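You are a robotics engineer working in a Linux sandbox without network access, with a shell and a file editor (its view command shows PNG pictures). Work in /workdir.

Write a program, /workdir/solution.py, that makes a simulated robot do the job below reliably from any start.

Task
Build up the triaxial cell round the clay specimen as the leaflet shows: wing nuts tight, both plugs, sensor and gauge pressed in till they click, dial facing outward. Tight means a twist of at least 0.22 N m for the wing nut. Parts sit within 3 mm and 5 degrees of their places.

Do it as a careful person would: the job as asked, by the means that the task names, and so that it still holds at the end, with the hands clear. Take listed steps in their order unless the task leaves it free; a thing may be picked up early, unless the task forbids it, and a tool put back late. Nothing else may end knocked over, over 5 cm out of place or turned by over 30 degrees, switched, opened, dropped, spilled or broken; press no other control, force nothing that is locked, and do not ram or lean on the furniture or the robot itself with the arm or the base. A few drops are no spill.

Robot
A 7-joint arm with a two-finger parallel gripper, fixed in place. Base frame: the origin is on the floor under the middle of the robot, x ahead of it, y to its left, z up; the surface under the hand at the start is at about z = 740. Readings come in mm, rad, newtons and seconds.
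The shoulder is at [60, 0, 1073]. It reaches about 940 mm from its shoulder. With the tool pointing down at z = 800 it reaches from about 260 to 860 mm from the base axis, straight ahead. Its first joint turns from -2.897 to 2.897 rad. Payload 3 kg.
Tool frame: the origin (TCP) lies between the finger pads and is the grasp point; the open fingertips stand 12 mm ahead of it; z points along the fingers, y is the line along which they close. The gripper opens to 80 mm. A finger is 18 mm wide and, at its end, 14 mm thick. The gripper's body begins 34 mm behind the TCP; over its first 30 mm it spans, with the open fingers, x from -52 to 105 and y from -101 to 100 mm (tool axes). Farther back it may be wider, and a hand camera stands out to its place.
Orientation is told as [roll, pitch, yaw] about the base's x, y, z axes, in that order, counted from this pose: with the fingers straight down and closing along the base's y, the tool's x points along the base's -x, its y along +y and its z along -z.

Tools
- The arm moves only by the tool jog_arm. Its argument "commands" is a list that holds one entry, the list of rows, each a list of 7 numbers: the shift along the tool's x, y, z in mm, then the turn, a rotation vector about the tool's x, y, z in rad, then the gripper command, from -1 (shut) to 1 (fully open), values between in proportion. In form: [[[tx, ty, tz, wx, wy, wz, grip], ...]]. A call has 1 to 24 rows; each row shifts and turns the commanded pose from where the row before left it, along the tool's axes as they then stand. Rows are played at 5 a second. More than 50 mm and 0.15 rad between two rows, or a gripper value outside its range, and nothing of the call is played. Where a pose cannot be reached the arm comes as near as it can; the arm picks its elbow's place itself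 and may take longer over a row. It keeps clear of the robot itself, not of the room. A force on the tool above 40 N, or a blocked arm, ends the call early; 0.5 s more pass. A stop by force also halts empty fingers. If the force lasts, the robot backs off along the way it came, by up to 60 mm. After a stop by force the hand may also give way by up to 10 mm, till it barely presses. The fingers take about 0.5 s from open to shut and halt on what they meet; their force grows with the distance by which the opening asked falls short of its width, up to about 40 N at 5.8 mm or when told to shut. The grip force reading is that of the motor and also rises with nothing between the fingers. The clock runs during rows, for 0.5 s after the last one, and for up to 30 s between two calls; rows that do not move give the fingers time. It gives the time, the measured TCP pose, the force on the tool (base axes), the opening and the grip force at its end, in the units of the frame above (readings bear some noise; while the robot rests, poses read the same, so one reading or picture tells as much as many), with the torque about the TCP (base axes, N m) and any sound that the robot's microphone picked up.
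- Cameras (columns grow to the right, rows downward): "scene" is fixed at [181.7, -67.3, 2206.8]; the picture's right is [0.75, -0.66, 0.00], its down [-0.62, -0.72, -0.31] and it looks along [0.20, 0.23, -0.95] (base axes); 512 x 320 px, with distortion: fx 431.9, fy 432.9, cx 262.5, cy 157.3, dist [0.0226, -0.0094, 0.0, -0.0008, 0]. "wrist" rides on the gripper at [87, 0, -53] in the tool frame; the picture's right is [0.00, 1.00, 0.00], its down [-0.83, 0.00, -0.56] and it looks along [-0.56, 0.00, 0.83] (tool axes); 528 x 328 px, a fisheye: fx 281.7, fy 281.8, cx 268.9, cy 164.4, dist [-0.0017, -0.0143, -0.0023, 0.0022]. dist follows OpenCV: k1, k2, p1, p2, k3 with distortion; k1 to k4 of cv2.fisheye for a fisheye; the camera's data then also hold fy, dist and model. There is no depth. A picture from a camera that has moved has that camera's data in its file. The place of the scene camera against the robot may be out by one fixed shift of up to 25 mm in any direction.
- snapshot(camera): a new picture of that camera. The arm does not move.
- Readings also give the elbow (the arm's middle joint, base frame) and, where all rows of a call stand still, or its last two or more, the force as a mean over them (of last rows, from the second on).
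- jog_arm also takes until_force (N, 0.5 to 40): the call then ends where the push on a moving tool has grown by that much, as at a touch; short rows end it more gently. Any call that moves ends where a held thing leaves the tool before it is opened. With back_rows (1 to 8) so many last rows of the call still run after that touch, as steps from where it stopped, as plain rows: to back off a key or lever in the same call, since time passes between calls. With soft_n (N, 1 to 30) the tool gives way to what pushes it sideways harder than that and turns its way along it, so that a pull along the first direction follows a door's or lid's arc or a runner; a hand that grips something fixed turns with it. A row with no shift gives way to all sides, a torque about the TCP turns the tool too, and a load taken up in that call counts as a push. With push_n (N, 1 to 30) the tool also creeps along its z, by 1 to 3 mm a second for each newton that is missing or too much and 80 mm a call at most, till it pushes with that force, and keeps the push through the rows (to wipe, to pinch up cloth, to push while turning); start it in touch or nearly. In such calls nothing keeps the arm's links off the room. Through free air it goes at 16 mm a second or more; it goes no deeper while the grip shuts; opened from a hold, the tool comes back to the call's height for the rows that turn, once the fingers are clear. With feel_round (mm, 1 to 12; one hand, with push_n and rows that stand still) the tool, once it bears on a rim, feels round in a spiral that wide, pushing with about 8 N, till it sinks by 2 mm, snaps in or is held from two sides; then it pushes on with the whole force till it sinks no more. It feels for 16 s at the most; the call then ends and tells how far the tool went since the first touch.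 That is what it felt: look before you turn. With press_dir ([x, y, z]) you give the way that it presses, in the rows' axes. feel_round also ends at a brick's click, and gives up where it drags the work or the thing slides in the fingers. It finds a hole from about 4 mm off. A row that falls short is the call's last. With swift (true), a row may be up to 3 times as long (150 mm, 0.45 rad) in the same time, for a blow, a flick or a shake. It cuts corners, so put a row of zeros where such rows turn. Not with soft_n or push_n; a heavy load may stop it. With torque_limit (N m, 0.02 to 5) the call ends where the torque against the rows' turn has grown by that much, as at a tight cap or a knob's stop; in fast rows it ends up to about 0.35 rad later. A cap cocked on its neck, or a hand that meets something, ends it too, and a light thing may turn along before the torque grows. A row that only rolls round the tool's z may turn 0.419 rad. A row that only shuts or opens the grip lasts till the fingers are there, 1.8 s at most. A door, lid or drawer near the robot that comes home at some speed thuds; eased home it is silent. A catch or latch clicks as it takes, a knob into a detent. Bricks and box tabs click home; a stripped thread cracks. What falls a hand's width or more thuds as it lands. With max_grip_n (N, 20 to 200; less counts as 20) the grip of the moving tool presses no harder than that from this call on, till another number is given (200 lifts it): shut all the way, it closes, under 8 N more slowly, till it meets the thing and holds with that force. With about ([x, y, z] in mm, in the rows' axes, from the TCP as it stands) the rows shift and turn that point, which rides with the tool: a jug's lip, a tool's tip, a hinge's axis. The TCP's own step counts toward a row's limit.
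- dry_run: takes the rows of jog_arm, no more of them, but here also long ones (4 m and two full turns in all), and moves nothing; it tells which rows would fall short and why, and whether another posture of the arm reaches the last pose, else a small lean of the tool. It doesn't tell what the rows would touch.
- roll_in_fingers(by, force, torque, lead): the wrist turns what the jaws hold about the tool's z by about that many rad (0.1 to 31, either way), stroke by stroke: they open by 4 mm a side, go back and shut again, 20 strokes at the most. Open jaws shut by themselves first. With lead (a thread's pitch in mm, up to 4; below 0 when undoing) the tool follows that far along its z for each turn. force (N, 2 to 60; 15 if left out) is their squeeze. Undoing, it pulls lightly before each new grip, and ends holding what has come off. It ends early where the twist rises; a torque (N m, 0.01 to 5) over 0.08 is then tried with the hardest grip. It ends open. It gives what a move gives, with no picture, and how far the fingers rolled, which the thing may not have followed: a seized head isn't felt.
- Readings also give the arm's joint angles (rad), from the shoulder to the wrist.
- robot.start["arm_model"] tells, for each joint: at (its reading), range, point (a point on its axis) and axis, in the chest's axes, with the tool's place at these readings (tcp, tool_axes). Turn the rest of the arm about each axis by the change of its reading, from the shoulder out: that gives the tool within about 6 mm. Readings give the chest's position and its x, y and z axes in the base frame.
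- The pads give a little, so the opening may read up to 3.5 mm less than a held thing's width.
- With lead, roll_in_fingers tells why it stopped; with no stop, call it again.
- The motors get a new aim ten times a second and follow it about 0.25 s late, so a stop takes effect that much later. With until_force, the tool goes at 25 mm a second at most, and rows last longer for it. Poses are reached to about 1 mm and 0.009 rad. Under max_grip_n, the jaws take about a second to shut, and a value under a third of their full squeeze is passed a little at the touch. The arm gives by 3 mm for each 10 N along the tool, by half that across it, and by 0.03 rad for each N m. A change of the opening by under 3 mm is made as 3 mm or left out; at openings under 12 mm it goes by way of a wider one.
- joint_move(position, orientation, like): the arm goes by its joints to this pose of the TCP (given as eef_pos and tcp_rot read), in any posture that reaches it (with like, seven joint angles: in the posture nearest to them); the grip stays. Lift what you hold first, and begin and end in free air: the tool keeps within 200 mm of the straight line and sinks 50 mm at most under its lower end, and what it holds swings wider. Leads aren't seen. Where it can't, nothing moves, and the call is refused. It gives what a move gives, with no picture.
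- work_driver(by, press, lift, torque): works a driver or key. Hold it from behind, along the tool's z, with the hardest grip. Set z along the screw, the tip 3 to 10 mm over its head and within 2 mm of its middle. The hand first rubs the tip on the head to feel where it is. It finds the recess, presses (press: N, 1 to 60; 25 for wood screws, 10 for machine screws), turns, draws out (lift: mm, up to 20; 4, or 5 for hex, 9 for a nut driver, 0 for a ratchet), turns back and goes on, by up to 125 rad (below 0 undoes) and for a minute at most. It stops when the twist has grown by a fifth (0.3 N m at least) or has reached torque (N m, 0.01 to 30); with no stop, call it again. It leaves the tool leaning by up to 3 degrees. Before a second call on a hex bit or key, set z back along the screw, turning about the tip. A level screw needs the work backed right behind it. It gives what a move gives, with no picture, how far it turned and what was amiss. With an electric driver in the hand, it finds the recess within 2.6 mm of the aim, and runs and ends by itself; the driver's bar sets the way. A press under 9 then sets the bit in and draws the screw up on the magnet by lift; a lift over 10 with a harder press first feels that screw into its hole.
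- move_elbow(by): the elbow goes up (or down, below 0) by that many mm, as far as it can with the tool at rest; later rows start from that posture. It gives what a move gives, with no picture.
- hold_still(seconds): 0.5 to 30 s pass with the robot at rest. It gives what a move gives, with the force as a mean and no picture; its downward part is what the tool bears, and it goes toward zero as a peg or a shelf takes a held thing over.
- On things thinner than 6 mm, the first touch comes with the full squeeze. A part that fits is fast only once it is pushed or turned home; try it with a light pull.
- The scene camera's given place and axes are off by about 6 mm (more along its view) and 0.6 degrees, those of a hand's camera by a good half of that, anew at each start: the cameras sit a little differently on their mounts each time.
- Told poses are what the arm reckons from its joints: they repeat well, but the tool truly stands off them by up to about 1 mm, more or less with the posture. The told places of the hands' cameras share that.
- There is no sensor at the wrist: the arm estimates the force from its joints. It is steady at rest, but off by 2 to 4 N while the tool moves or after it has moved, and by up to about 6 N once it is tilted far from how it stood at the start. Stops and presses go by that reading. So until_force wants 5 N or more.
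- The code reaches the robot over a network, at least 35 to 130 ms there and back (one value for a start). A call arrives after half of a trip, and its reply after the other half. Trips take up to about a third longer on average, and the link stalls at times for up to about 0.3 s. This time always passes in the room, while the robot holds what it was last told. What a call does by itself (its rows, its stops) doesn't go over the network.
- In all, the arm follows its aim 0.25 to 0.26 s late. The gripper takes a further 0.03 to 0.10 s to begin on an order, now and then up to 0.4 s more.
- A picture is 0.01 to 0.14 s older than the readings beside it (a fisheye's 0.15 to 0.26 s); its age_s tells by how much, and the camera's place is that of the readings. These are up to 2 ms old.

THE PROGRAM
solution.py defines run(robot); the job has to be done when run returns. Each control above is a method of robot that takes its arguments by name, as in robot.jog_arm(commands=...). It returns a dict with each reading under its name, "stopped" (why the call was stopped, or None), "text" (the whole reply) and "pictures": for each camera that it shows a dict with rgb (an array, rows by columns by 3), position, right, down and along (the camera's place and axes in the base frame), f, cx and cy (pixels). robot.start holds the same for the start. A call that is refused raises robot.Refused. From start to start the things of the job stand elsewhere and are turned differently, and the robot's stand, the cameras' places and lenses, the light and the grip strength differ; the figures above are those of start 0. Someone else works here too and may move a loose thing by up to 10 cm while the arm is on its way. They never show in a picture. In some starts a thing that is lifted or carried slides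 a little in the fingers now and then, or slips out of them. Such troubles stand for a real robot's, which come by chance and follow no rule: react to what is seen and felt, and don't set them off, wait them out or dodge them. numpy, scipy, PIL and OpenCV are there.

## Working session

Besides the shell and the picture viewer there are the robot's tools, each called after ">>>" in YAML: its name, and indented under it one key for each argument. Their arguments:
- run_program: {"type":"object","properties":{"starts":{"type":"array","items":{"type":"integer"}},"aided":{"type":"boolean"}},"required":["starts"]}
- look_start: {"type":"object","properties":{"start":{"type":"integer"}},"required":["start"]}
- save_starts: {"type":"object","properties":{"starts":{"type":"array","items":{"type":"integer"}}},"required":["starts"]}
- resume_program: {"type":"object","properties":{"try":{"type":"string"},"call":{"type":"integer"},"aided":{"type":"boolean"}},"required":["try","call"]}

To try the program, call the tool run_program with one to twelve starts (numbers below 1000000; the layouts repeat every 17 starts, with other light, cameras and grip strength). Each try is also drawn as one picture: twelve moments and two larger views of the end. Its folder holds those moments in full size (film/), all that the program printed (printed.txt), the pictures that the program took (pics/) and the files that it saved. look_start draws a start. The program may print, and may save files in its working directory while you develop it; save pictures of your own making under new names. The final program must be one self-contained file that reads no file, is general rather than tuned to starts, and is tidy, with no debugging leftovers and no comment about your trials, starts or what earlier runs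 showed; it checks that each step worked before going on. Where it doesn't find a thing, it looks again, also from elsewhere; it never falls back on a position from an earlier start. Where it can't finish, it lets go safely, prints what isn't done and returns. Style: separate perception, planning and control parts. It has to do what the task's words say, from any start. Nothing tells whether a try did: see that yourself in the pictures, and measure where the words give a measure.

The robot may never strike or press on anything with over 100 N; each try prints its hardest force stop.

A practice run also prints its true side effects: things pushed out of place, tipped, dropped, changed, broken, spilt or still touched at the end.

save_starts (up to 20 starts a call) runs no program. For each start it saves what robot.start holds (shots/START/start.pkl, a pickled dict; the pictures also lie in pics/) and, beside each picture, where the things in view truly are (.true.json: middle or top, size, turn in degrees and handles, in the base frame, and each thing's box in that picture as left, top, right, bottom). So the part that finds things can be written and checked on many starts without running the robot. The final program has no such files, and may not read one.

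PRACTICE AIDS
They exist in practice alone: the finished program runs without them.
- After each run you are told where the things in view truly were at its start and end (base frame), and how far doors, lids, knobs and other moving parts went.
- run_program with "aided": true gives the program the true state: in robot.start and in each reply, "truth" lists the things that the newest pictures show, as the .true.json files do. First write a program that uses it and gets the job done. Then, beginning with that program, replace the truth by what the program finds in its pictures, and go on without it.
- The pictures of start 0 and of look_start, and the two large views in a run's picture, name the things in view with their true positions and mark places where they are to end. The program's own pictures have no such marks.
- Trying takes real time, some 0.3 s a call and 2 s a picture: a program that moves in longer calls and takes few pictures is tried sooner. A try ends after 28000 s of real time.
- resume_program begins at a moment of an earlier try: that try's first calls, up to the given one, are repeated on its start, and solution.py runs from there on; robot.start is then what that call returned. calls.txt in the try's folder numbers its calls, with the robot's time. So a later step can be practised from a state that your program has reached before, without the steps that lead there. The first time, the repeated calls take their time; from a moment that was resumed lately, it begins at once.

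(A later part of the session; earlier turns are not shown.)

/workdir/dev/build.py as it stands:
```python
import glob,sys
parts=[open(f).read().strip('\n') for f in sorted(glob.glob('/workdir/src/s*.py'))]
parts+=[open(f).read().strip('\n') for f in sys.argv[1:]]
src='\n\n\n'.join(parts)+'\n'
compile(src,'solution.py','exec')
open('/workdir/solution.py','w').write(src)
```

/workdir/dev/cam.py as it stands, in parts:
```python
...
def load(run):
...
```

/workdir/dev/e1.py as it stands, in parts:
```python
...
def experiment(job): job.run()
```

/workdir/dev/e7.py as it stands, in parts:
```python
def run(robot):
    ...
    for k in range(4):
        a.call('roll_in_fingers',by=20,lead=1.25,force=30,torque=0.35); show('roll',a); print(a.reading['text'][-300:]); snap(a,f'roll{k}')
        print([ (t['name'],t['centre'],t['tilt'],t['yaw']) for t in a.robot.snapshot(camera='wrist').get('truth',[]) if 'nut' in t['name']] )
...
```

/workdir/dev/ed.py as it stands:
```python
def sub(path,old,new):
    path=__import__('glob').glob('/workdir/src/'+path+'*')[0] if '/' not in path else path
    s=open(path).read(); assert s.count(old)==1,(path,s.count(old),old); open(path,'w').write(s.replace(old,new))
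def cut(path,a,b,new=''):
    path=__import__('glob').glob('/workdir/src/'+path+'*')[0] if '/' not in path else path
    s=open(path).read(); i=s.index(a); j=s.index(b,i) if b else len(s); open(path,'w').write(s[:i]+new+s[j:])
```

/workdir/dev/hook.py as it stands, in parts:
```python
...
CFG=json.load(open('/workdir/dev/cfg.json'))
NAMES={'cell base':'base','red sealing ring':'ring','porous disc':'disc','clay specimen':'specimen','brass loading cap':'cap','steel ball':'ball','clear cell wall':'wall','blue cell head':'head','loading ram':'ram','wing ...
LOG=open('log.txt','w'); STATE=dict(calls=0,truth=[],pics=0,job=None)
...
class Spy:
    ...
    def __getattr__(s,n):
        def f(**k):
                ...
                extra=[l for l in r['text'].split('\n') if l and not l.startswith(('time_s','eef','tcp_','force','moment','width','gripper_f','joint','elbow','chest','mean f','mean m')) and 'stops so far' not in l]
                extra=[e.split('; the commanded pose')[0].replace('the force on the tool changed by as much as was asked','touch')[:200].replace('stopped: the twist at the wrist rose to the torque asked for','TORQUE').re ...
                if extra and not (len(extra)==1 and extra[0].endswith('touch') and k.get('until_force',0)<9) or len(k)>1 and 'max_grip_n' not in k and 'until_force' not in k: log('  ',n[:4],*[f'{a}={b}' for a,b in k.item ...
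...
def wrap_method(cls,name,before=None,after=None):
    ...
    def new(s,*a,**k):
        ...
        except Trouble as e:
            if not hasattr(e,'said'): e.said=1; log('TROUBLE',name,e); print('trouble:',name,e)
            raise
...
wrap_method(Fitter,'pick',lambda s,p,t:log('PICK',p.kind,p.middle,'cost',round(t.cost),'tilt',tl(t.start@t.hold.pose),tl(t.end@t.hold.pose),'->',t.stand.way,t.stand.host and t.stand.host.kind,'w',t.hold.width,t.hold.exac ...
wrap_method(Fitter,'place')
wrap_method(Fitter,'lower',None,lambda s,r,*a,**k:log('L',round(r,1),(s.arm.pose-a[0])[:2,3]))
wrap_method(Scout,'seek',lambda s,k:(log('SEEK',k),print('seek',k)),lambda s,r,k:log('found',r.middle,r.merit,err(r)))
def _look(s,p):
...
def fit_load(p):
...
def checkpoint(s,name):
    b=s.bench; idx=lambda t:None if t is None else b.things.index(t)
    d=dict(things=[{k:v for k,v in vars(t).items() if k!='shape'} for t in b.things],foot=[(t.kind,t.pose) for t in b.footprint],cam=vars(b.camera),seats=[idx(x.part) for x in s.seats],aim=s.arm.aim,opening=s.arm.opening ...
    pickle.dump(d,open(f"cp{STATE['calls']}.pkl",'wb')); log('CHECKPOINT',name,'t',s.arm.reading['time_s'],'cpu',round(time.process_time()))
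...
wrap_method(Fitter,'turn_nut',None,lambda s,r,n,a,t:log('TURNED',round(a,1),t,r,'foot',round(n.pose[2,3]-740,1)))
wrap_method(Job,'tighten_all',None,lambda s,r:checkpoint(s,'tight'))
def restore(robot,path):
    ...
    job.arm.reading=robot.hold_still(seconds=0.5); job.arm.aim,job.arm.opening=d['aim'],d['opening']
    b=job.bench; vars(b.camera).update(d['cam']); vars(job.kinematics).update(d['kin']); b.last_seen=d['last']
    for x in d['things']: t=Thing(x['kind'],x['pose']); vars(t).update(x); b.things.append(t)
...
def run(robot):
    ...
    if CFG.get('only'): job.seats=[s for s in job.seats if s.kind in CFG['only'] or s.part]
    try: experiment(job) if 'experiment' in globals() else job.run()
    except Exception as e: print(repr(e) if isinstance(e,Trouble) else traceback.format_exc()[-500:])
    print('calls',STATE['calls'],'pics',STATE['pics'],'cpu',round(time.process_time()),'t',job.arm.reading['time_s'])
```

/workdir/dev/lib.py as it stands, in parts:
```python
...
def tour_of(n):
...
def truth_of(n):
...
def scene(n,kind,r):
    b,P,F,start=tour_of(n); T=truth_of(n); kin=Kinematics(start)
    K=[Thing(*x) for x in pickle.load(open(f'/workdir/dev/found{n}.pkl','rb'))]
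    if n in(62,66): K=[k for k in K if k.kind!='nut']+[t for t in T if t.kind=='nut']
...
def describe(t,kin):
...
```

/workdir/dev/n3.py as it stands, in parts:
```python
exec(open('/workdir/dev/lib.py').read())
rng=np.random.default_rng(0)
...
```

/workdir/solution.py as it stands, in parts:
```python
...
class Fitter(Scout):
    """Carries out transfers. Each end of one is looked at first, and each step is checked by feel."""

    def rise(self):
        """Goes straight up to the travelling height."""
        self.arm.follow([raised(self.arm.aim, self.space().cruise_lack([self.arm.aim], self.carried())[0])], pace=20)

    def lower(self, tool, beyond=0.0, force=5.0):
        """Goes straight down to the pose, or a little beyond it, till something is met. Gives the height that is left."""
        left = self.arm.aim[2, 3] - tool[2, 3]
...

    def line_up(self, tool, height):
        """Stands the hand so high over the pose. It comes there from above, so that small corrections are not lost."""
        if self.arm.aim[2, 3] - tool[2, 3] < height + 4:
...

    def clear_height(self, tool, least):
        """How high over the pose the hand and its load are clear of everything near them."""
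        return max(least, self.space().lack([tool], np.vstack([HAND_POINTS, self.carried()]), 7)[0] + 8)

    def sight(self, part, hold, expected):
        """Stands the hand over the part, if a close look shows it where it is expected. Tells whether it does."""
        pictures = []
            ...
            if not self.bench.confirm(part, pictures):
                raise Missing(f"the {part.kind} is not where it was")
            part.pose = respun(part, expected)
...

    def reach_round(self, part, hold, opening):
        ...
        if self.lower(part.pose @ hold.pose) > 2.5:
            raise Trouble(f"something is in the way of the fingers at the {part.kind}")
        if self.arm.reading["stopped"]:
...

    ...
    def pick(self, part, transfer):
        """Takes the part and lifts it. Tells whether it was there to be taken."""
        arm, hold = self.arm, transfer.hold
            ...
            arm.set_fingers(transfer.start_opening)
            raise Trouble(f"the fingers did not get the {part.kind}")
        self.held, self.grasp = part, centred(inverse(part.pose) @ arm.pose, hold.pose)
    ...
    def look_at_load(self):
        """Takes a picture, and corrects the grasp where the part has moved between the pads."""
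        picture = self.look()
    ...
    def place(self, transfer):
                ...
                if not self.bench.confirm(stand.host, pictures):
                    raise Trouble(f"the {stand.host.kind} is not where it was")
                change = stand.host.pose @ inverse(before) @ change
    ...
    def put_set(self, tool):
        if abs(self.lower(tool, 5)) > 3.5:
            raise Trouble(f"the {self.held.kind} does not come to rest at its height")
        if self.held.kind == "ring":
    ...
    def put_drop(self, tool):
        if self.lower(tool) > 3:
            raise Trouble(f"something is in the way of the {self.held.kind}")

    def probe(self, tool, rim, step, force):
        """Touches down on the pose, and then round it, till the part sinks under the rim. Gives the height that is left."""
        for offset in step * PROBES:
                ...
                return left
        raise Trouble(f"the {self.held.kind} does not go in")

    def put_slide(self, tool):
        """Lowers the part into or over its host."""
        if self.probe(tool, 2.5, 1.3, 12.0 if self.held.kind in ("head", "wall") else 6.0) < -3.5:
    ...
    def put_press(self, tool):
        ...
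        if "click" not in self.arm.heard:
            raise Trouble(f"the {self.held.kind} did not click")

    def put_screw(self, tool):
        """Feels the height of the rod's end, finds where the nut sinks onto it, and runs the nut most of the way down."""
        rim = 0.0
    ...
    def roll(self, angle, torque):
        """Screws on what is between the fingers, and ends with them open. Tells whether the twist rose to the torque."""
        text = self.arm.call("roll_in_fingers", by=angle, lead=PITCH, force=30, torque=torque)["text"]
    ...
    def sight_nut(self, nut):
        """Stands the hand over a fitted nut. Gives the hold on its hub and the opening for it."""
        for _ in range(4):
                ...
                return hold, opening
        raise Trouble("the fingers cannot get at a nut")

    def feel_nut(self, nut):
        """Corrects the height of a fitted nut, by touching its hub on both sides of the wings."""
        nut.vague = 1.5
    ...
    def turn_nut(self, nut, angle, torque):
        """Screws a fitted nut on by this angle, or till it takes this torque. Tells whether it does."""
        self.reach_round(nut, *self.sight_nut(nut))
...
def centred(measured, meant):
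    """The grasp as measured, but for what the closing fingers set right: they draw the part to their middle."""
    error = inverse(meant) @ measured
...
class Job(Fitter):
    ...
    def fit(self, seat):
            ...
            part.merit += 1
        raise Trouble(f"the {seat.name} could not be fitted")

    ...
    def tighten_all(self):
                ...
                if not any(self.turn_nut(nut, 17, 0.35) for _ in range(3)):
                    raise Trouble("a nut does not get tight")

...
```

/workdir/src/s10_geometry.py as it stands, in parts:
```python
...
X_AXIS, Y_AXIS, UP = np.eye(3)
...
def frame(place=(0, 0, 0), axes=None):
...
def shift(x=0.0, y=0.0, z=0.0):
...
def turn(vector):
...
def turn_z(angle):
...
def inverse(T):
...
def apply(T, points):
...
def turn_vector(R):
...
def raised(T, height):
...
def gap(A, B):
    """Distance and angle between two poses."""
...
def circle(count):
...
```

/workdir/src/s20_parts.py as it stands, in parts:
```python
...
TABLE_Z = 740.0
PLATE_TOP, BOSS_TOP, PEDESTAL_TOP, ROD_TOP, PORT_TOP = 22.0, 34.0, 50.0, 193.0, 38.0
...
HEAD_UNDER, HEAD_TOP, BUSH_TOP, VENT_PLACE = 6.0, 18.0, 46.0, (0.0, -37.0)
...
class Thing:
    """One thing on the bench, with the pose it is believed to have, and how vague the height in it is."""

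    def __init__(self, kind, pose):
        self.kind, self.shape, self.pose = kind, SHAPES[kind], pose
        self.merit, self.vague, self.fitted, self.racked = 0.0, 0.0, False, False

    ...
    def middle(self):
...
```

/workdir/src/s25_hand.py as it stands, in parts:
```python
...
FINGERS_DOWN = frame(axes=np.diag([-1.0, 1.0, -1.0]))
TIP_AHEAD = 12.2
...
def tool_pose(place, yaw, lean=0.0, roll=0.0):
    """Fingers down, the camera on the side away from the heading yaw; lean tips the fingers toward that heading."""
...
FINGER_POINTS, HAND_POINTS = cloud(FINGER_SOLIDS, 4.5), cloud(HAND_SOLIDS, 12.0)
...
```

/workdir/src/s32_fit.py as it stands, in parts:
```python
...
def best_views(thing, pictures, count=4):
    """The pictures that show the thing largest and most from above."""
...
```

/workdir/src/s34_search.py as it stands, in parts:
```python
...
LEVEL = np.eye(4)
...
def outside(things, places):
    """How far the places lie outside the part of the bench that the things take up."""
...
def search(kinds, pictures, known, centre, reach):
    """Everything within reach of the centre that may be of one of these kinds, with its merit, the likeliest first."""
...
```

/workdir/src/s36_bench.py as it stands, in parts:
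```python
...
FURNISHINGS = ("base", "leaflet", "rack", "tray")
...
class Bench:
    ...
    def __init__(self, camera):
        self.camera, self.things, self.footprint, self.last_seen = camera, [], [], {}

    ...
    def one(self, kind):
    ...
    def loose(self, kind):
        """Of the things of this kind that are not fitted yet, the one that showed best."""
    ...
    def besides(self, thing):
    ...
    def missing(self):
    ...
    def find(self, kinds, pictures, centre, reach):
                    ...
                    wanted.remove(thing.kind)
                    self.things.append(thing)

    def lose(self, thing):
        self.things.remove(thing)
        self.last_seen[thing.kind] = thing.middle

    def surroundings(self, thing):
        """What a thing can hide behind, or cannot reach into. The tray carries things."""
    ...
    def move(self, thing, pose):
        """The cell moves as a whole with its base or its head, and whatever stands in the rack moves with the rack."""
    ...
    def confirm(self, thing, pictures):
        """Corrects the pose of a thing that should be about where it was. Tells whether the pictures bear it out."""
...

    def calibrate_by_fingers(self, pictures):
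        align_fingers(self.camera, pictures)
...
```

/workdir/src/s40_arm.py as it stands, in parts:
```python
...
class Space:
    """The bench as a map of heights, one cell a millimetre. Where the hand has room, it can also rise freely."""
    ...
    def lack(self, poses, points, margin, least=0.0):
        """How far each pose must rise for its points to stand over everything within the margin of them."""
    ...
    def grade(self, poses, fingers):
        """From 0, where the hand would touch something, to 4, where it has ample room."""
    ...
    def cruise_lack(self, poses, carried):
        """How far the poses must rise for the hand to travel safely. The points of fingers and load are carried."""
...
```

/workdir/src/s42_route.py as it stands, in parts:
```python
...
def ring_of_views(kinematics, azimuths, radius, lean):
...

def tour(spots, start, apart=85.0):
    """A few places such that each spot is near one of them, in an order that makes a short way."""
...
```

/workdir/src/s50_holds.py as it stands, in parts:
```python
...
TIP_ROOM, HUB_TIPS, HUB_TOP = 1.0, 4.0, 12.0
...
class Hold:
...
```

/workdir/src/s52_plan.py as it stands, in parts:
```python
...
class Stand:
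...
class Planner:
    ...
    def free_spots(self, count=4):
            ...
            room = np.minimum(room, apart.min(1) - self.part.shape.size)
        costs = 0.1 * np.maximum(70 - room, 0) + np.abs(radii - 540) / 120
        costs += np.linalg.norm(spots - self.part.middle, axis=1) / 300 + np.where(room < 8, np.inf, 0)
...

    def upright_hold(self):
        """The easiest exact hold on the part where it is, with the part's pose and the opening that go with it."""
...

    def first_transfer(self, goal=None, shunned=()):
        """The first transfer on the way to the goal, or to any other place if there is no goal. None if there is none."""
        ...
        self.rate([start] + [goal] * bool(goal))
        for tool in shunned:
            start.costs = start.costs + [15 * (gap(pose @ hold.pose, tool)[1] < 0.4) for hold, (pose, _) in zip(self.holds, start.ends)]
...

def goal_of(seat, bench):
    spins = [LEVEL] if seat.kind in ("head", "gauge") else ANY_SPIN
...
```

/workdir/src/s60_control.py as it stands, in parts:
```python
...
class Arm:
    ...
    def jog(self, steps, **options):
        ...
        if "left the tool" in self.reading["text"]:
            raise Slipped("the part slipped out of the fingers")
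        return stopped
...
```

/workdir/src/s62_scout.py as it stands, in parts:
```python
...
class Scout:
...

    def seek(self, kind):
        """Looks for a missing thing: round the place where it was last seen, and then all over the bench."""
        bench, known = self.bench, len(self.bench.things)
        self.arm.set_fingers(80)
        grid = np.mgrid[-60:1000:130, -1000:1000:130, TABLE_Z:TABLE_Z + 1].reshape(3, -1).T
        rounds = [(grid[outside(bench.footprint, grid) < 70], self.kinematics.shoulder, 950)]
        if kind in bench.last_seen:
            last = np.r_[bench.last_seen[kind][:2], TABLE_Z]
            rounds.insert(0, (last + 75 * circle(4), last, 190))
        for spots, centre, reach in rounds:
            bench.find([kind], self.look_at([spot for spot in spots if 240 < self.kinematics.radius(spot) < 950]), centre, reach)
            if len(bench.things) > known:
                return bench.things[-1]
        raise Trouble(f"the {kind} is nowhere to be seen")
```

```bash
cd /workdir
python3 - <<'E'
exec(open('/workdir/dev/ed.py').read())
# ---- bench
sub('s36','self.camera, self.things, self.footprint, self.last_seen = camera, [], [], {}','self.camera, self.things, self.footprint, self.traces = camera, [], [], []')
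cut('s36','    def lose(','    def surroundings','''    def lose(self, thing, place=None):
        """Forgets a thing, but for the place round which it may be."""
        self.things.remove(thing)
        self.traces.append((thing.kind, np.r_[(thing.middle if place is None else place)[:2], TABLE_Z]))

''')
sub('s36','''                    self.things.append(thing)

''','''                    self.things.append(thing)
        self.traces = [(kind, place) for kind, place in self.traces if kind in self.missing() + [None]]

''')
sub('s20','self.merit, self.vague, self.fitted, self.racked = 0.0, 0.0, False, False','self.merit, self.vague, self.fitted, self.racked, self.shunned = 0.0, 0.0, False, False, []')
sub('s20','''"""One thing on the bench, with the pose it is believed to have, and how vague the height in it is."""''','''"""One thing on the bench: its believed pose, how vague the height in that is, and the tool poses that failed on it."""''')
# ---- scout
cut('s62','    def seek(',None,'''    def seek(self, kind):
        """Looks for a missing thing: round the places where one was lost, and then all over the bench."""
        bench, known = self.bench, len(self.bench.things)
        self.arm.set_fingers(80)
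        grid = np.mgrid[-60:1000:130, -1000:1000:130, TABLE_Z:TABLE_Z + 1].reshape(3, -1).T
        rounds = [(place + 75 * circle(4), place, 190) for lost, place in bench.traces[::-1] if lost == kind][:3]
        for spots, centre, reach in rounds + [(grid[outside(bench.footprint, grid) < 70], self.kinematics.shoulder, 950)]:
            pictures = self.look_at([spot for spot in spots if 240 < self.kinematics.radius(spot) < 950])
            if pictures:
                bench.find([kind], pictures, centre, reach)
            if len(bench.things) > known:
                return bench.things[-1]
        raise Trouble(f"the {kind} is nowhere to be seen")

    def look_round(self, place):
        """Finds out anew what stands round a place, from high enough to be clear of a cell that has been moved."""
        bench, azimuth = self.bench, self.kinematics.azimuth(place)
        self.arm.set_fingers(80)
        radius = float(np.clip(self.kinematics.radius(place), 400, 620))
        pictures = self.look_from(ring_of_views(self.kinematics, azimuth + np.array([-0.25, 0.0, 0.25]), radius, 0.0))
        near = [thing for thing in bench.things if np.linalg.norm(thing.middle[:2] - place[:2]) < 100 + thing.shape.size]
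        for thing in near:
            if not thing.fitted and thing.kind != "ball" and not bench.confirm(thing, best_views(thing, pictures)):
                if thing.kind in FURNISHINGS:
                    bench.relocate(thing, pictures)
                else:
                    bench.lose(thing)
        bench.find(bench.missing(), pictures, place, 220)
''')
sub('s36','''    def calibrate_by_fingers''','''    def relocate(self, thing, pictures):
        """Finds a thing that has been moved along with all that it carries."""
        others = [other for other in self.besides(thing) if not other.fitted and not other.racked]
        for merit, found in search([thing.kind], pictures, others, thing.middle, 160)[:1]:
            if merit > 0.08:
                self.move(thing, respun(found, thing.pose) if thing.kind == "rack" and False else found.pose)

    def calibrate_by_fingers''')
sub('s36','self.move(thing, respun(found, thing.pose) if thing.kind == "rack" and False else found.pose)','self.move(thing, found.pose)')
# ---- plan
sub('s52','''        costs = 0.1 * np.maximum(70 - room, 0)''','''        for _, place in self.bench.traces:
            room = np.minimum(room, np.linalg.norm(spots - place, axis=1) - self.part.shape.size - 40)
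        costs = 0.1 * np.maximum(70 - room, 0)''')
sub('s52','''    def upright_hold(self):''','''    def access(self):
        """How hard it is to take the part where it is."""
        self.rate([self.start])
        return float(self.start.arrivals.min()) - 12

    def upright_hold(self):''')
sub('s52','def first_transfer(self, goal=None, shunned=()):','def first_transfer(self, goal=None):')
sub('s52','for tool in shunned:','for tool in self.part.shunned:')
sub('s52','''def goal_of(''','''def foreseen(bench, seats, part):
    """The things round a part as they will stand when the seats that come before its own are filled."""
    things = bench.besides(part)
    for seat in itertools.takewhile(lambda seat: seat.kind != part.kind, (seat for seat in seats if not seat.part)):
        things = [thing for thing in things if thing.fitted or thing.kind != seat.kind]
        host = next(thing for thing in things if thing.kind == seat.host)
        things.append(Thing(seat.kind, host.pose @ shift(*seat.place)))
        things[-1].fitted = True
    return things


def blockers(kinematics, bench, part):
    """The loose parts near a part: first those without which it is easiest to take."""
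    def access_without(other):
        return Planner(Space(kinematics, [t for t in bench.besides(part) if t is not other], 80.0), bench, part).access()
    near = [other for other in bench.besides(part) if other.kind in GRIPS and not other.fitted
            and np.linalg.norm(other.middle - part.middle) < 60 + other.shape.size + other.middle[2] - TABLE_Z]
    return sorted(near, key=lambda other: (access_without(other), np.linalg.norm(other.middle - part.middle)))


def goal_of(''')
sub('s42','''def tour(''','''def easiest(space, poses, opening):
    """Of these tool poses, the one that leaves hand and arm the most room."""
    poses = np.array(poses)
    return poses[np.argmax(space.grade(poses, np.zeros((0, 3))) + 10 * np.minimum(space.kinematics.reach(poses)[1], 0.5))]


def tour(''')
sub('s42','def easiest(space, poses, opening):','def easiest(space, poses):')
E
cat > src/s64_fitter.py <<'E'
# ============================================================================
# Control, 3: taking a part and putting it somewhere
# ============================================================================

PITCH, RUN_DOWN = 1.25, 5.5
PROBES = np.vstack([np.zeros(3), circle(6), 1.9 * circle(12)])


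class Fitter(Scout):
    """Carries out transfers. Each end of one is looked at first, and each step is checked by feel."""

    def rise(self):
        """Goes straight up to the travelling height."""
        self.arm.follow([raised(self.arm.aim, self.space().cruise_lack([self.arm.aim], self.carried())[0])], pace=20)

    def lower(self, tool, beyond=0.0, force=5.0):
        """Goes straight down to the pose, or a little beyond it, till something is met. Gives the height that is left."""
        left = self.arm.aim[2, 3] - tool[2, 3]
        if left < 25 or not self.arm.feel(raised(tool, 14), 8.0, 5.0):
            self.arm.feel(raised(tool, -beyond), force, 2.0)
        return self.arm.pose[2, 3] - tool[2, 3]

    def line_up(self, tool, height):
        """Stands the hand so high over the pose. It comes there from above, so that small corrections are not lost."""
        if self.arm.aim[2, 3] - tool[2, 3] < height + 4:
            self.arm.move(raised(self.arm.aim, tool[2, 3] + height + 4 - self.arm.aim[2, 3]))
        self.arm.move(raised(tool, self.arm.aim[2, 3] - tool[2, 3] - 2), raised(tool, height), pace=25)

    def clear_height(self, tool, least):
        """How high over the pose the hand and its load are clear of everything near them."""
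        return max(least, self.space().lack([tool], np.vstack([HAND_POINTS, self.carried()]), 7)[0] + 8)

    def pat(self, tool, opening, force=5.0):
        """Touches down on the pose with empty fingers. Gives how much higher than thought the touch is."""
        self.hover(tool)
        self.arm.set_fingers(opening)
        self.line_up(tool, self.clear_height(tool, 18))
        height = self.lower(tool, 6, force)
        self.rise()
        return height

    def feel_height(self, point):
        spins = [tool_pose(point + TIP_AHEAD * UP, self.kinematics.azimuth(point) + angle) for angle in (0, -0.8, 0.8)]
        return self.pat(easiest(self.space(), spins), 0)

    def sight(self, part, hold, expected):
        """Stands the hand over the part, if a close look shows it where it is expected. Tells whether it does."""
        pictures = []
        self.arm.set_fingers(80)
        self.hover(expected @ hold.pose)
        for nearer in (0, 4):
            pictures.append(self.look())
            if not self.bench.confirm(part, pictures):
                raise Missing(f"the {part.kind} is not where it was")
            part.pose = respun(part, expected)
            tool = part.pose @ hold.pose
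            distance, angle = gap(expected @ hold.pose, tool)
            if distance > 4 or angle > 0.12:
                return False
            self.line_up(tool, self.clear_height(tool, 30) - nearer)
        return True

    def reach_round(self, part, hold, opening):
        self.arm.set_fingers(opening)
        if self.lower(part.pose @ hold.pose) > 2.5:
            raise Trouble(f"something is in the way of the fingers at the {part.kind}")
        if self.arm.reading["stopped"]:
            self.arm.follow([raised(self.arm.aim, 1.2)])

    def pick(self, part, transfer):
        """Takes the part and lifts it. Tells whether it was there to be taken."""
        arm, hold = self.arm, transfer.hold
        if not self.sight(part, hold, transfer.start):
            return False
        self.reach_round(part, hold, transfer.start_opening)
        if not hold.takes(arm.set_fingers(HELD_FROM_INSIDE.get(part.kind, 0.0), GENTLE.get(part.kind, 200.0))):
            arm.set_fingers(transfer.start_opening)
            raise Missing(f"the fingers did not get the {part.kind}")
        self.held, self.grasp = part, centred(inverse(part.pose) @ arm.pose, hold.pose)
        self.rise()
        return True

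    def look_at_load(self):
        """Takes a picture, and corrects the grasp where the part has moved between the pads."""
        picture = self.look()
        if not 4 < self.arm.width < 68:
            raise Slipped("the part slipped out of the fingers")
        self.grasp = inverse(fit_load(picture).pose) @ picture.tool
        return picture

    def place(self, stand, pose, opening):
        """Brings the held part to a stand, in this pose, and lets go of it there."""
        part, change, pictures = self.held, LEVEL, []
        self.hover(pose @ self.grasp)
        for nearer in (0, 4):
            pictures.append(self.look_at_load())
            if stand.host:
                before = stand.host.pose
                if not self.bench.confirm(stand.host, pictures):
                    raise Trouble(f"the {stand.host.kind} is not where it was")
                change = stand.host.pose @ inverse(before) @ change
            tool = change @ pose @ self.grasp
            self.line_up(tool, self.clear_height(tool, 20) - nearer)
        getattr(self, "put_" + stand.way)(tool)
        part.pose = change @ respun(Thing(part.kind, stand.pose), pose)
        if stand.way == "screw":
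            part.pose = self.arm.pose @ inverse(self.grasp)
        part.racked, part.shunned = stand.host is not None and stand.host.kind == "rack", []
        self.let_go(opening)

    def put_back(self, opening):
        """Returns the held part to where it was taken from."""
        part = self.held
        shunned, rack = part.shunned, self.bench.one("rack") if part.racked else None
        self.rise()
        self.place(Stand(part.pose, [LEVEL], "slide" if rack else "lay", rack), part.pose, opening)
        part.shunned = shunned

    def let_go(self, opening):
        inside = self.held.kind in HELD_FROM_INSIDE
        self.held = None
        self.arm.set_fingers(opening if inside else max(opening, self.arm.width + 5))
        self.rise()

    def put_lay(self, tool):
        self.lower(tool, 5)

    def put_set(self, tool):
        if abs(self.lower(tool, 5)) > 3.5:
            raise Trouble(f"the {self.held.kind} does not come to rest at its height")
        if self.held.kind == "ring":
            self.arm.follow([raised(self.arm.aim, 1.2)])

    def put_drop(self, tool):
        if self.lower(tool) > 3:
            raise Trouble(f"something is in the way of the {self.held.kind}")

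    def probe(self, tool, rim, step, force):
        """Touches down on the pose, and then round it, till the part sinks under the rim. Gives the height that is left."""
        for offset in step * PROBES:
            trial = shift(*offset) @ tool
            if offset.any():
                self.line_up(trial, self.arm.pose[2, 3] - tool[2, 3] + 1.5)
            left = self.lower(trial, 5, force)
            if left < rim:
                return left
        raise Trouble(f"the {self.held.kind} does not go in")

    def put_slide(self, tool):
        """Lowers the part into or over its host."""
        if self.probe(tool, 2.5, 1.3, 12.0 if self.held.kind in ("head", "wall") else 6.0) < -3.5:
            raise Trouble(f"the {self.held.kind} does not come to rest at its height")

    def put_press(self, tool):
        self.arm.heard = ""
        self.probe(tool, RACKED[self.held.kind][1] - 2.0, 1.0, 6.0)
        if "click" not in self.arm.heard:
            self.arm.feel(raised(self.arm.aim, tool[2, 3] - self.arm.aim[2, 3] - 14), 34.0, 1.5)
            log("pressed", round(self.arm.pose[2, 3] - tool[2, 3], 1), self.arm.heard.count("click"))
        if "click" not in self.arm.heard:
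            raise Trouble(f"the {self.held.kind} did not click")

    def put_screw(self, tool):
        """Feels the height of the rod's end, finds where the nut sinks onto it, and runs the nut most of the way down."""
        rim = 0.0
        for side in (-3, 3, 0):
            self.line_up(tool @ shift(y=side), 5)
            rim = max(rim, self.lower(tool @ shift(y=side), 4)) if side else rim
        self.probe(tool, rim - 1.0, 1.3, 5.0)
        floor = self.arm.pose[2, 3] - RUN_DOWN
        for _ in range(4):
            left = self.arm.pose[2, 3] - floor
            if left > 0.4 and self.roll(min(20.0, 2 * math.pi * left / PITCH), 0.12):
                break

    def roll(self, angle, torque):
        """Screws on what is between the fingers, and ends with them open. Tells whether the twist rose to the torque."""
        text = self.arm.call("roll_in_fingers", by=angle, lead=PITCH, force=30, torque=torque)["text"]
        self.arm.aim, self.arm.opening = self.arm.pose, self.arm.width
        return "rose to the torque" in text

    def sight_nut(self, nut):
        """Stands the hand over a fitted nut. Gives the hold on its hub and the opening for it."""
        for _ in range(4):
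            hold, pose, opening = Planner(self.space(nut), self.bench, nut).upright_hold()
            if self.sight(nut, hold, pose):
                return hold, opening
        raise Trouble("the fingers cannot get at a nut")

    def feel_nut(self, nut):
        """Corrects the height of a fitted nut, by touching its hub on both sides of the wings."""
        nut.vague = 1.5
        hold, _ = self.sight_nut(nut)
        self.arm.set_fingers(12)
        nut.vague = 0.0
        nut.pose = raised(nut.pose, self.lower(raised(nut.pose @ hold.pose, HUB_TOP - HUB_TIPS), 8))
        self.rise()

    def turn_nut(self, nut, angle, torque):
        """Screws a fitted nut on by this angle, or till it takes this torque. Tells whether it does."""
        self.reach_round(nut, *self.sight_nut(nut))
        grasp, tight = inverse(nut.pose) @ self.arm.pose, self.roll(angle, torque)
        nut.pose = self.arm.pose @ inverse(grasp)
        self.arm.set_fingers(max(self.arm.width, 40))
        self.rise()
        return tight


def centred(measured, meant):
    """The grasp as measured, but for what the closing fingers set right: they draw the part to their middle."""
    error = inverse(meant) @ measured
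    return meant @ frame(error[:3, 3] * (1, 0, 1)) @ turn(turn_vector(error) * (0, 1, 0))
E
cat > src/s66_job.py <<'E'
# ============================================================================
# Control, 4: the job
# ============================================================================

TRIES, AWKWARD = 14, 11.0
STACKED = ("disc", "specimen", "cap")


class Job(Fitter):
    """Works through the leaflet's steps, checks each of them, and sets right what went amiss."""

    def __init__(self, robot):
        super().__init__(robot)
        self.seats, self.tight = leaflet_seats(), False

    def carry(self, part, transfer):
        """Tries one transfer. Tells whether it was made; if not, the hand is empty and clear again."""
        try:
            try:
                if not self.pick(part, transfer):
                    return False
                self.place(transfer.stand, transfer.end, transfer.end_opening)
                return True
            except (Missing, Slipped):
                raise
            except Trouble:
                part.shunned.append(transfer.start @ transfer.hold.pose)
                place = (transfer.end if self.held else part.pose)[:3, 3]
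                if self.held:
                    self.put_back(transfer.start_opening)
                    self.bench.traces += [(None, place)] * (transfer.stand.host is None)
                self.rise()
                self.look_round(place)
        except Missing:
            self.rise()
            self.bench.lose(part)
        except Slipped:
            self.held = None
            self.bench.lose(part, self.arm.pose[:3, 3])
            self.rise()
        return False

    def set_aside(self, part):
        """Moves a part to an open place on the bench. Tells whether there is a way to do that."""
        for _ in range(4):
            transfer = Planner(self.space(part), self.bench, part).first_transfer()
            if transfer is None:
                return False
            if self.carry(part, transfer) or part not in self.bench.things:
                break
        return True

    def clear_the_way(self):
        """Moves aside, while it is easier, the parts that the growing cell would crowd."""
        for part in [thing for thing in self.bench.things if thing.kind in (*RACKED, "nut")]:
            later = Planner(Space(self.kinematics, foreseen(self.bench, self.seats, part), 80.0), self.bench, part).access()
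            if later > AWKWARD and Planner(self.space(part), self.bench, part).access() < later - 3:
                self.set_aside(part)

    def find(self, kind):
        """A loose part of this kind. One that shows nowhere may lie under a part that is propped up."""
        if not self.bench.loose(kind):
            for part in [thing for thing in self.bench.things if thing.leaning]:
                self.bench.traces.append((kind, np.r_[part.middle[:2], TABLE_Z]))
                self.set_aside(part)
        return self.bench.loose(kind) or self.seek(kind)

    def fit(self, seat):
        misfits = 0
        for _ in range(TRIES):
            part, goal = self.find(seat.kind), goal_of(seat, self.bench)
            transfer = Planner(self.space(part), self.bench, part).first_transfer(goal)
            if transfer is None:
                if not any(map(self.set_aside, blockers(self.kinematics, self.bench, part))):
                    self.look_round(part.middle)
            elif self.carry(part, transfer):
                part.merit += 1
                if transfer.stand is goal:
                    if self.sits(seat, part, 1.6 + 0.4 * misfits):
                        part.fitted, seat.part = True, part
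                        return
                    misfits += 1
        raise Trouble(f"the {seat.name} could not be fitted")

    def sits(self, seat, part, slack):
        """Checks a part that has just been let go on its seat. Those that slide or click home were checked by feel."""
        bench = self.bench
        if part.kind in ("ring", "ball"):
            part.pose = seat.pose(bench)
        if part.kind == "ring":
            return self.press_ring_down()
        if part.kind == "ball":
            return self.feel_height(apply(part.pose, 7 * UP)) > -5 or bench.lose(part)
        if part.kind in STACKED:
            pictures = [self.look()]
            if not bench.confirm(bench.one("base"), pictures) or not bench.confirm(part, pictures):
                return bench.lose(part)
            log("sits", (part.pose - seat.pose(bench))[:2, 3])
            return gap(part.pose, seat.pose(bench))[0] < slack
        return True

    def press_ring_down(self):
        """The ring may hang on the boss. Open fingers that come down to the boss's top, both ways across, free it."""
        over = self.bench.one("base").pose @ shift(z=BOSS_TOP + TIP_AHEAD)
        tools = [[over @ turn_z(angle) @ spin @ FINGERS_DOWN for spin in HALF_TURNS] for angle in (0, math.pi / 2)]
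        if max(self.pat(easiest(self.space(), pair), 80, 12.0) for pair in tools) > 2.5:
            raise Trouble("the ring does not go down round the boss")
        return True

    def tighten(self):
        """One nut that goes home early would tip the head. So all are brought near to it, and then tightened crosswise."""
        head, nuts = self.bench.one("head"), [seat.part for seat in self.seats if seat.kind == "nut"]
        top = head.pose[2, 3] + HEAD_TOP + self.feel_height(apply(head.pose, (0, 0, BUSH_TOP)))
        for nut in nuts:
            for _ in range(4):
                self.feel_nut(nut)
                play = nut.pose[2, 3] - top
                log("play", round(play, 1))
                if play < 1.6:
                    break
                self.turn_nut(nut, min(17.0, 2 * math.pi * (play - 0.9) / PITCH), 0.12)
        checkpoint(self, "level")
        for nut in nuts * 3:
            if not any(self.turn_nut(nut, 17, 0.35) for _ in range(3)):
                raise Trouble("a nut does not get tight")
        self.tight = True

    def build(self):
        if not self.bench.things:
            self.survey()
        for seat in self.seats:
            if seat.part:
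                continue
            if seat.kind in ("wall", "head"):
                self.clear_the_way()
            if seat.kind == "vent plug" and not self.tight and not CFG.get("only"):
                self.tighten()
            self.fit(seat)

    def withdraw(self):
        """Sets down whatever the hand still holds, and takes the hand up and away."""
        with contextlib.suppress(Trouble):
            if self.held:
                self.lower(raised(self.arm.aim, TABLE_Z - self.arm.aim[2, 3]))
                self.let_go(self.arm.width - 10)
        with contextlib.suppress(Trouble):
            self.rise()
            self.arm.follow([raised(self.arm.aim, 60)])

    def undone(self):
        return [seat.name for seat in self.seats if not seat.part] + ["tightening the nuts"] * (not self.tight)


def run(robot):
    job = Job(robot)
    try:
        job.build()
    except (Trouble, robot.Refused) as trouble:
        print(f"Stopped: {trouble}. Not done: {', '.join(job.undone())}.")
    job.withdraw()
E
python3 - <<'E'
exec(open('/workdir/dev/ed.py').read())
H='/workdir/dev/hook.py'
sub(H,'last=b.last_seen','last=b.traces,tight=s.tight')
sub(H,"b.last_seen=d['last']","b.traces=d['last']; job.tight=d['tight']")
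sub(H,"wrap_method(Job,'tighten_all'","wrap_method(Job,'tighten'")
sub(H,"experiment(job) if 'experiment' in globals() else job.run()","experiment(job) if 'experiment' in globals() else job.build()")
sub(H,"    print('calls'","    job.withdraw(); print('undone',job.undone()[:1],end=' ')\n    print('calls'")
sub(H,"wrap_method(Fitter,'place')","wrap_method(Fitter,'place'); wrap_method(Fitter,'put_back',lambda s,*a:log('PUT BACK')); wrap_method(Job,'set_aside',lambda s,p:log('ASIDE',p.kind),lambda s,r,p:log('aside',r)); wrap_method(Scout,'look_round',lambda s,p:log('LOOK ROUND',p))")
sub(H,"log('TROUBLE',name,e); print('trouble:',name,e)","log('TROUBLE',name,e); print(STATE['calls'],str(e)[-34:],end='; ')")
sub(H,"(log('SEEK',k),print('seek',k))","(log('SEEK',k),print('seek',k,end='; '))")
sub('/workdir/dev/lib.py',"b.last_seen=d['last']","b.traces=d['last'] or []")
E
cat > dev/p9.py <<'E'
exec(open('/workdir/dev/lib.py').read())
# offline job: transfers teleport.  p9.py start...
log=lambda *a:None; CFG={'only':1}
class Dry(Job):
    def carry(s,part,t):
        s.out.append(f"{part.kind[:4]}:{describe(t,s.kinematics)}({t.cost:.0f})" if t.cost>19 or t.stand.host is None else '.')
        part.pose=respun(Thing(part.kind,t.stand.pose),t.end); part.racked=t.stand.host is not None and t.stand.host.kind=='rack'
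        if t.stand.way=='screw': part.pose=raised(part.pose,-7)
        return True
    def sits(s,seat,part,slack): part.pose=seat.pose(s.bench); return True
    def look_round(s,p): raise Trouble('stuck')
    def seek(s,k): raise Trouble('missing '+k)
    def set_aside(s,p): s.out.append('ASIDE'); return Job.set_aside(s,p)
for n in map(int,sys.argv[1:]):
    b,P,F,start=tour_of(n); T=truth_of(n)
    class R: pass
    R.start=start; job=Dry(R); job.out=[]; t0=time.process_time()
    K=[Thing(*x) for x in pickle.load(open(f'/workdir/dev/found{n}.pkl','rb'))]
    if n in(62,65,66): K=[k for k in K if k.kind!='nut']+[t for t in T if t.kind=='nut']
    K=[k for k in K if k.kind!='ball']+[t for t in T if t.kind=='ball']
    job.bench.things=K; job.bench.footprint=[Thing(t.kind,t.pose) for t in K]
    try: job.build()
    except Trouble as e: job.out.append(f'FAIL {e} {job.undone()[0]}')
    print(n,n%17,' '.join(job.out).replace('. ','.'),'cpu',round(time.process_time()-t0),flush=True)
E
cat dev/both.sh; export OMP_NUM_THREADS=1 OPENBLAS_NUM_THREADS=1; (python3 dev/p9.py 51 52 53 54 55 56 57 58 59 > /tmp/a.txt 2>&1 &  python3 dev/p9.py 65 62 60 61 63 64 66 67 > /tmp/b.txt 2>&1; wait); cat /tmp/a.txt /tmp/b.txt
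```

```text
export OMP_NUM_THREADS=1 OPENBLAS_NUM_THREADS=1; (python3 $1 51 52 53 54 55 56 57 58 64 > dev/o1.txt 2>&1 &  python3 $1 59 60 61 62 63 65 66 67 > dev/o2.txt 2>&1; wait); cat dev/o1.txt dev/o2.txt
Still running in the background as job /tmp/bash_jobs.1000/902e43575224 (pid 6610).
```

```bash
cat /tmp/a.txt /tmp/b.txt
```

```text
51 0 ......ASIDE red :T30/30(21) ..nut:T30/47(27) .nut:T30/47(26) .nut:T0/0(40) nut:T30/47(26) .nut:T30/49(32) .vent:T30/30(36) vent:G50/40(20) ..gaug:T0/0(45) gaug:R50/40(30) .sens:T0/0(30) . cpu 69
52 1 ........nut:T0/0(40) nut:T30/47(26) .nut:T30/47(32) .nut:T15/15(41) nut:T50/27(26) .nut:T15/15(52) nut:T50/27(26) .vent:G50/40(23) .red :G15/75n(27) gaug:R30/64(40) .sens:T30/30(33) . cpu 58
53 2 ........nut:T15/15(42) nut:T30/47(26) .nut:T30/47(26) .nut:T30/47(26) .nut:T0/0(43) nut:T30/48(26) .vent:T0/0(33) vent:G50/40(19) .red :T0/0(30) .gaug:G40/50(19) sens:T30/30(36) . cpu 64
54 3 ..spec:T16/16(27) ......nut:T40/37(39) .nut:T50/27(27) .nut:T15/15(41) nut:T30/47(26) .nut:T30/47(26) .vent:G50/40(22) .red :T15/15(27) .gaug:T30/30(49) gaug:R50/40(31) .sens:G15/75(21) cpu 56
55 4 ........nut:T15/15(45) nut:T30/47(26) .nut:T15/15(41) nut:T30/47(26) .nut:T40/37(40) .nut:T30/47(28) ....gaug:R30/64(33) .sens:T0/0(31) . cpu 60
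56 5 ....cap:G24/24(19) ...nut:T30/47(26) .nut:T0/0(39) nut:T30/47(26) .nut:T30/47(26) .nut:T30/47(26) .vent:G40/50(31) .red :T15/15(31) .gaug:R30/64(34) .sens:G40/50(19) cpu 57
57 6 ........nut:T15/15(44) nut:T30/47(26) .nut:T50/27(28) .nut:T15/15(41) nut:T30/47(27) .nut:T0/0(45) nut:T30/55(27) .vent:T15/15(37) vent:G40/50(20) .red :T15/15(27) .gaug:R15/75(34) .sens:G0/90(21) cpu 69
58 7 ........nut:T30/30(50) nut:T30/47(30) .nut:T0/0(40) nut:T30/47(26) .nut:T30/47(29) .nut:T50/27(28) .vent:T15/15(33) vent:G50/40(19) .red :T15/15(31) .gaug:R30/64(34) .sens:T15/15(27) . cpu 71
65 14 ..spec:T24/24(27) ....ASIDE red :T15/15(24) ..nut:T30/47(30) .nut:T50/27(27) .nut:T15/15(41) nut:T30/47(26) .nut:T0/0(39) nut:T30/47(26) .vent:T0/0(33) vent:G50/40(19) ..ASIDE FAIL stuck gauge cpu 67
62 11 ..spec:T75/75(27) ......nut:T0/0(43) nut:T30/47(26) .nut:T15/15(40) nut:T30/47(26) .nut:T0/0(45) nut:T30/47(26) .nut:T40/37(39) .vent:T0/0(40) vent:G50/40(23) ..gaug:R35/64(48) gaug:G24/24(22) . cpu 73
60 9 ........nut:T30/47(26) .nut:T30/47(27) .nut:T30/47(27) .nut:T30/30(46) nut:T30/47(26) .vent:G40/50(28) .red :T40/40(47) red :R30/60(31) .gaug:R30/60(31) .sens:T0/0(27) . cpu 59
61 10 ........nut:T30/47(31) .nut:T30/47(33) .nut:T50/27(27) .nut:T50/27(26) .vent:T0/0(37) vent:G50/40(19) ..gaug:T15/15(46) gaug:R30/60(32) .. cpu 59
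63 12 ring:T24/24(33) .disc:G0/0(21) ......nut:T15/62(32) .nut:T0/0(39) nut:T30/47(26) .nut:T30/47(43) .nut:T15/15(40) nut:T30/47(26) .vent:G40/50n(24) .red :T0/0(47) red :R30/60(31) .gaug:R50/40(31) .sens:G15/75(19) cpu 73
64 13 ........nut:T15/15(40) nut:T30/47(26) .nut:T30/47(28) .nut:T30/47(29) .nut:T30/47(32) .vent:G50/40(26) ..gaug:R30/60(34) .. cpu 53
66 15 ........nut:T30/47(27) .nut:T30/30(41) nut:T30/47(26) .nut:T50/27(28) .nut:T30/47(30) .vent:T15/15(47) vent:G50/40(26) .red :T0/0(27) .gaug:R30/64(36) .sens:R15/75(35) . cpu 58
67 16 ........nut:T30/47(27) .nut:T30/47(36) .nut:T30/30(45) nut:T30/47(26) .nut:T40/37(39) .vent:T15/15(40) vent:G50/40(22) ..gaug:R0/90(45) gaug:G32/32(27) sens:T0/0(34) . cpu 74
```

```bash
cd /workdir && echo '{"save":true,"only":["ring","wall","head","vent plug","red plug","gauge","sensor"]}' > dev/cfg.json; python3 dev/build.py dev/hook.py
```

```text
(no output)
```

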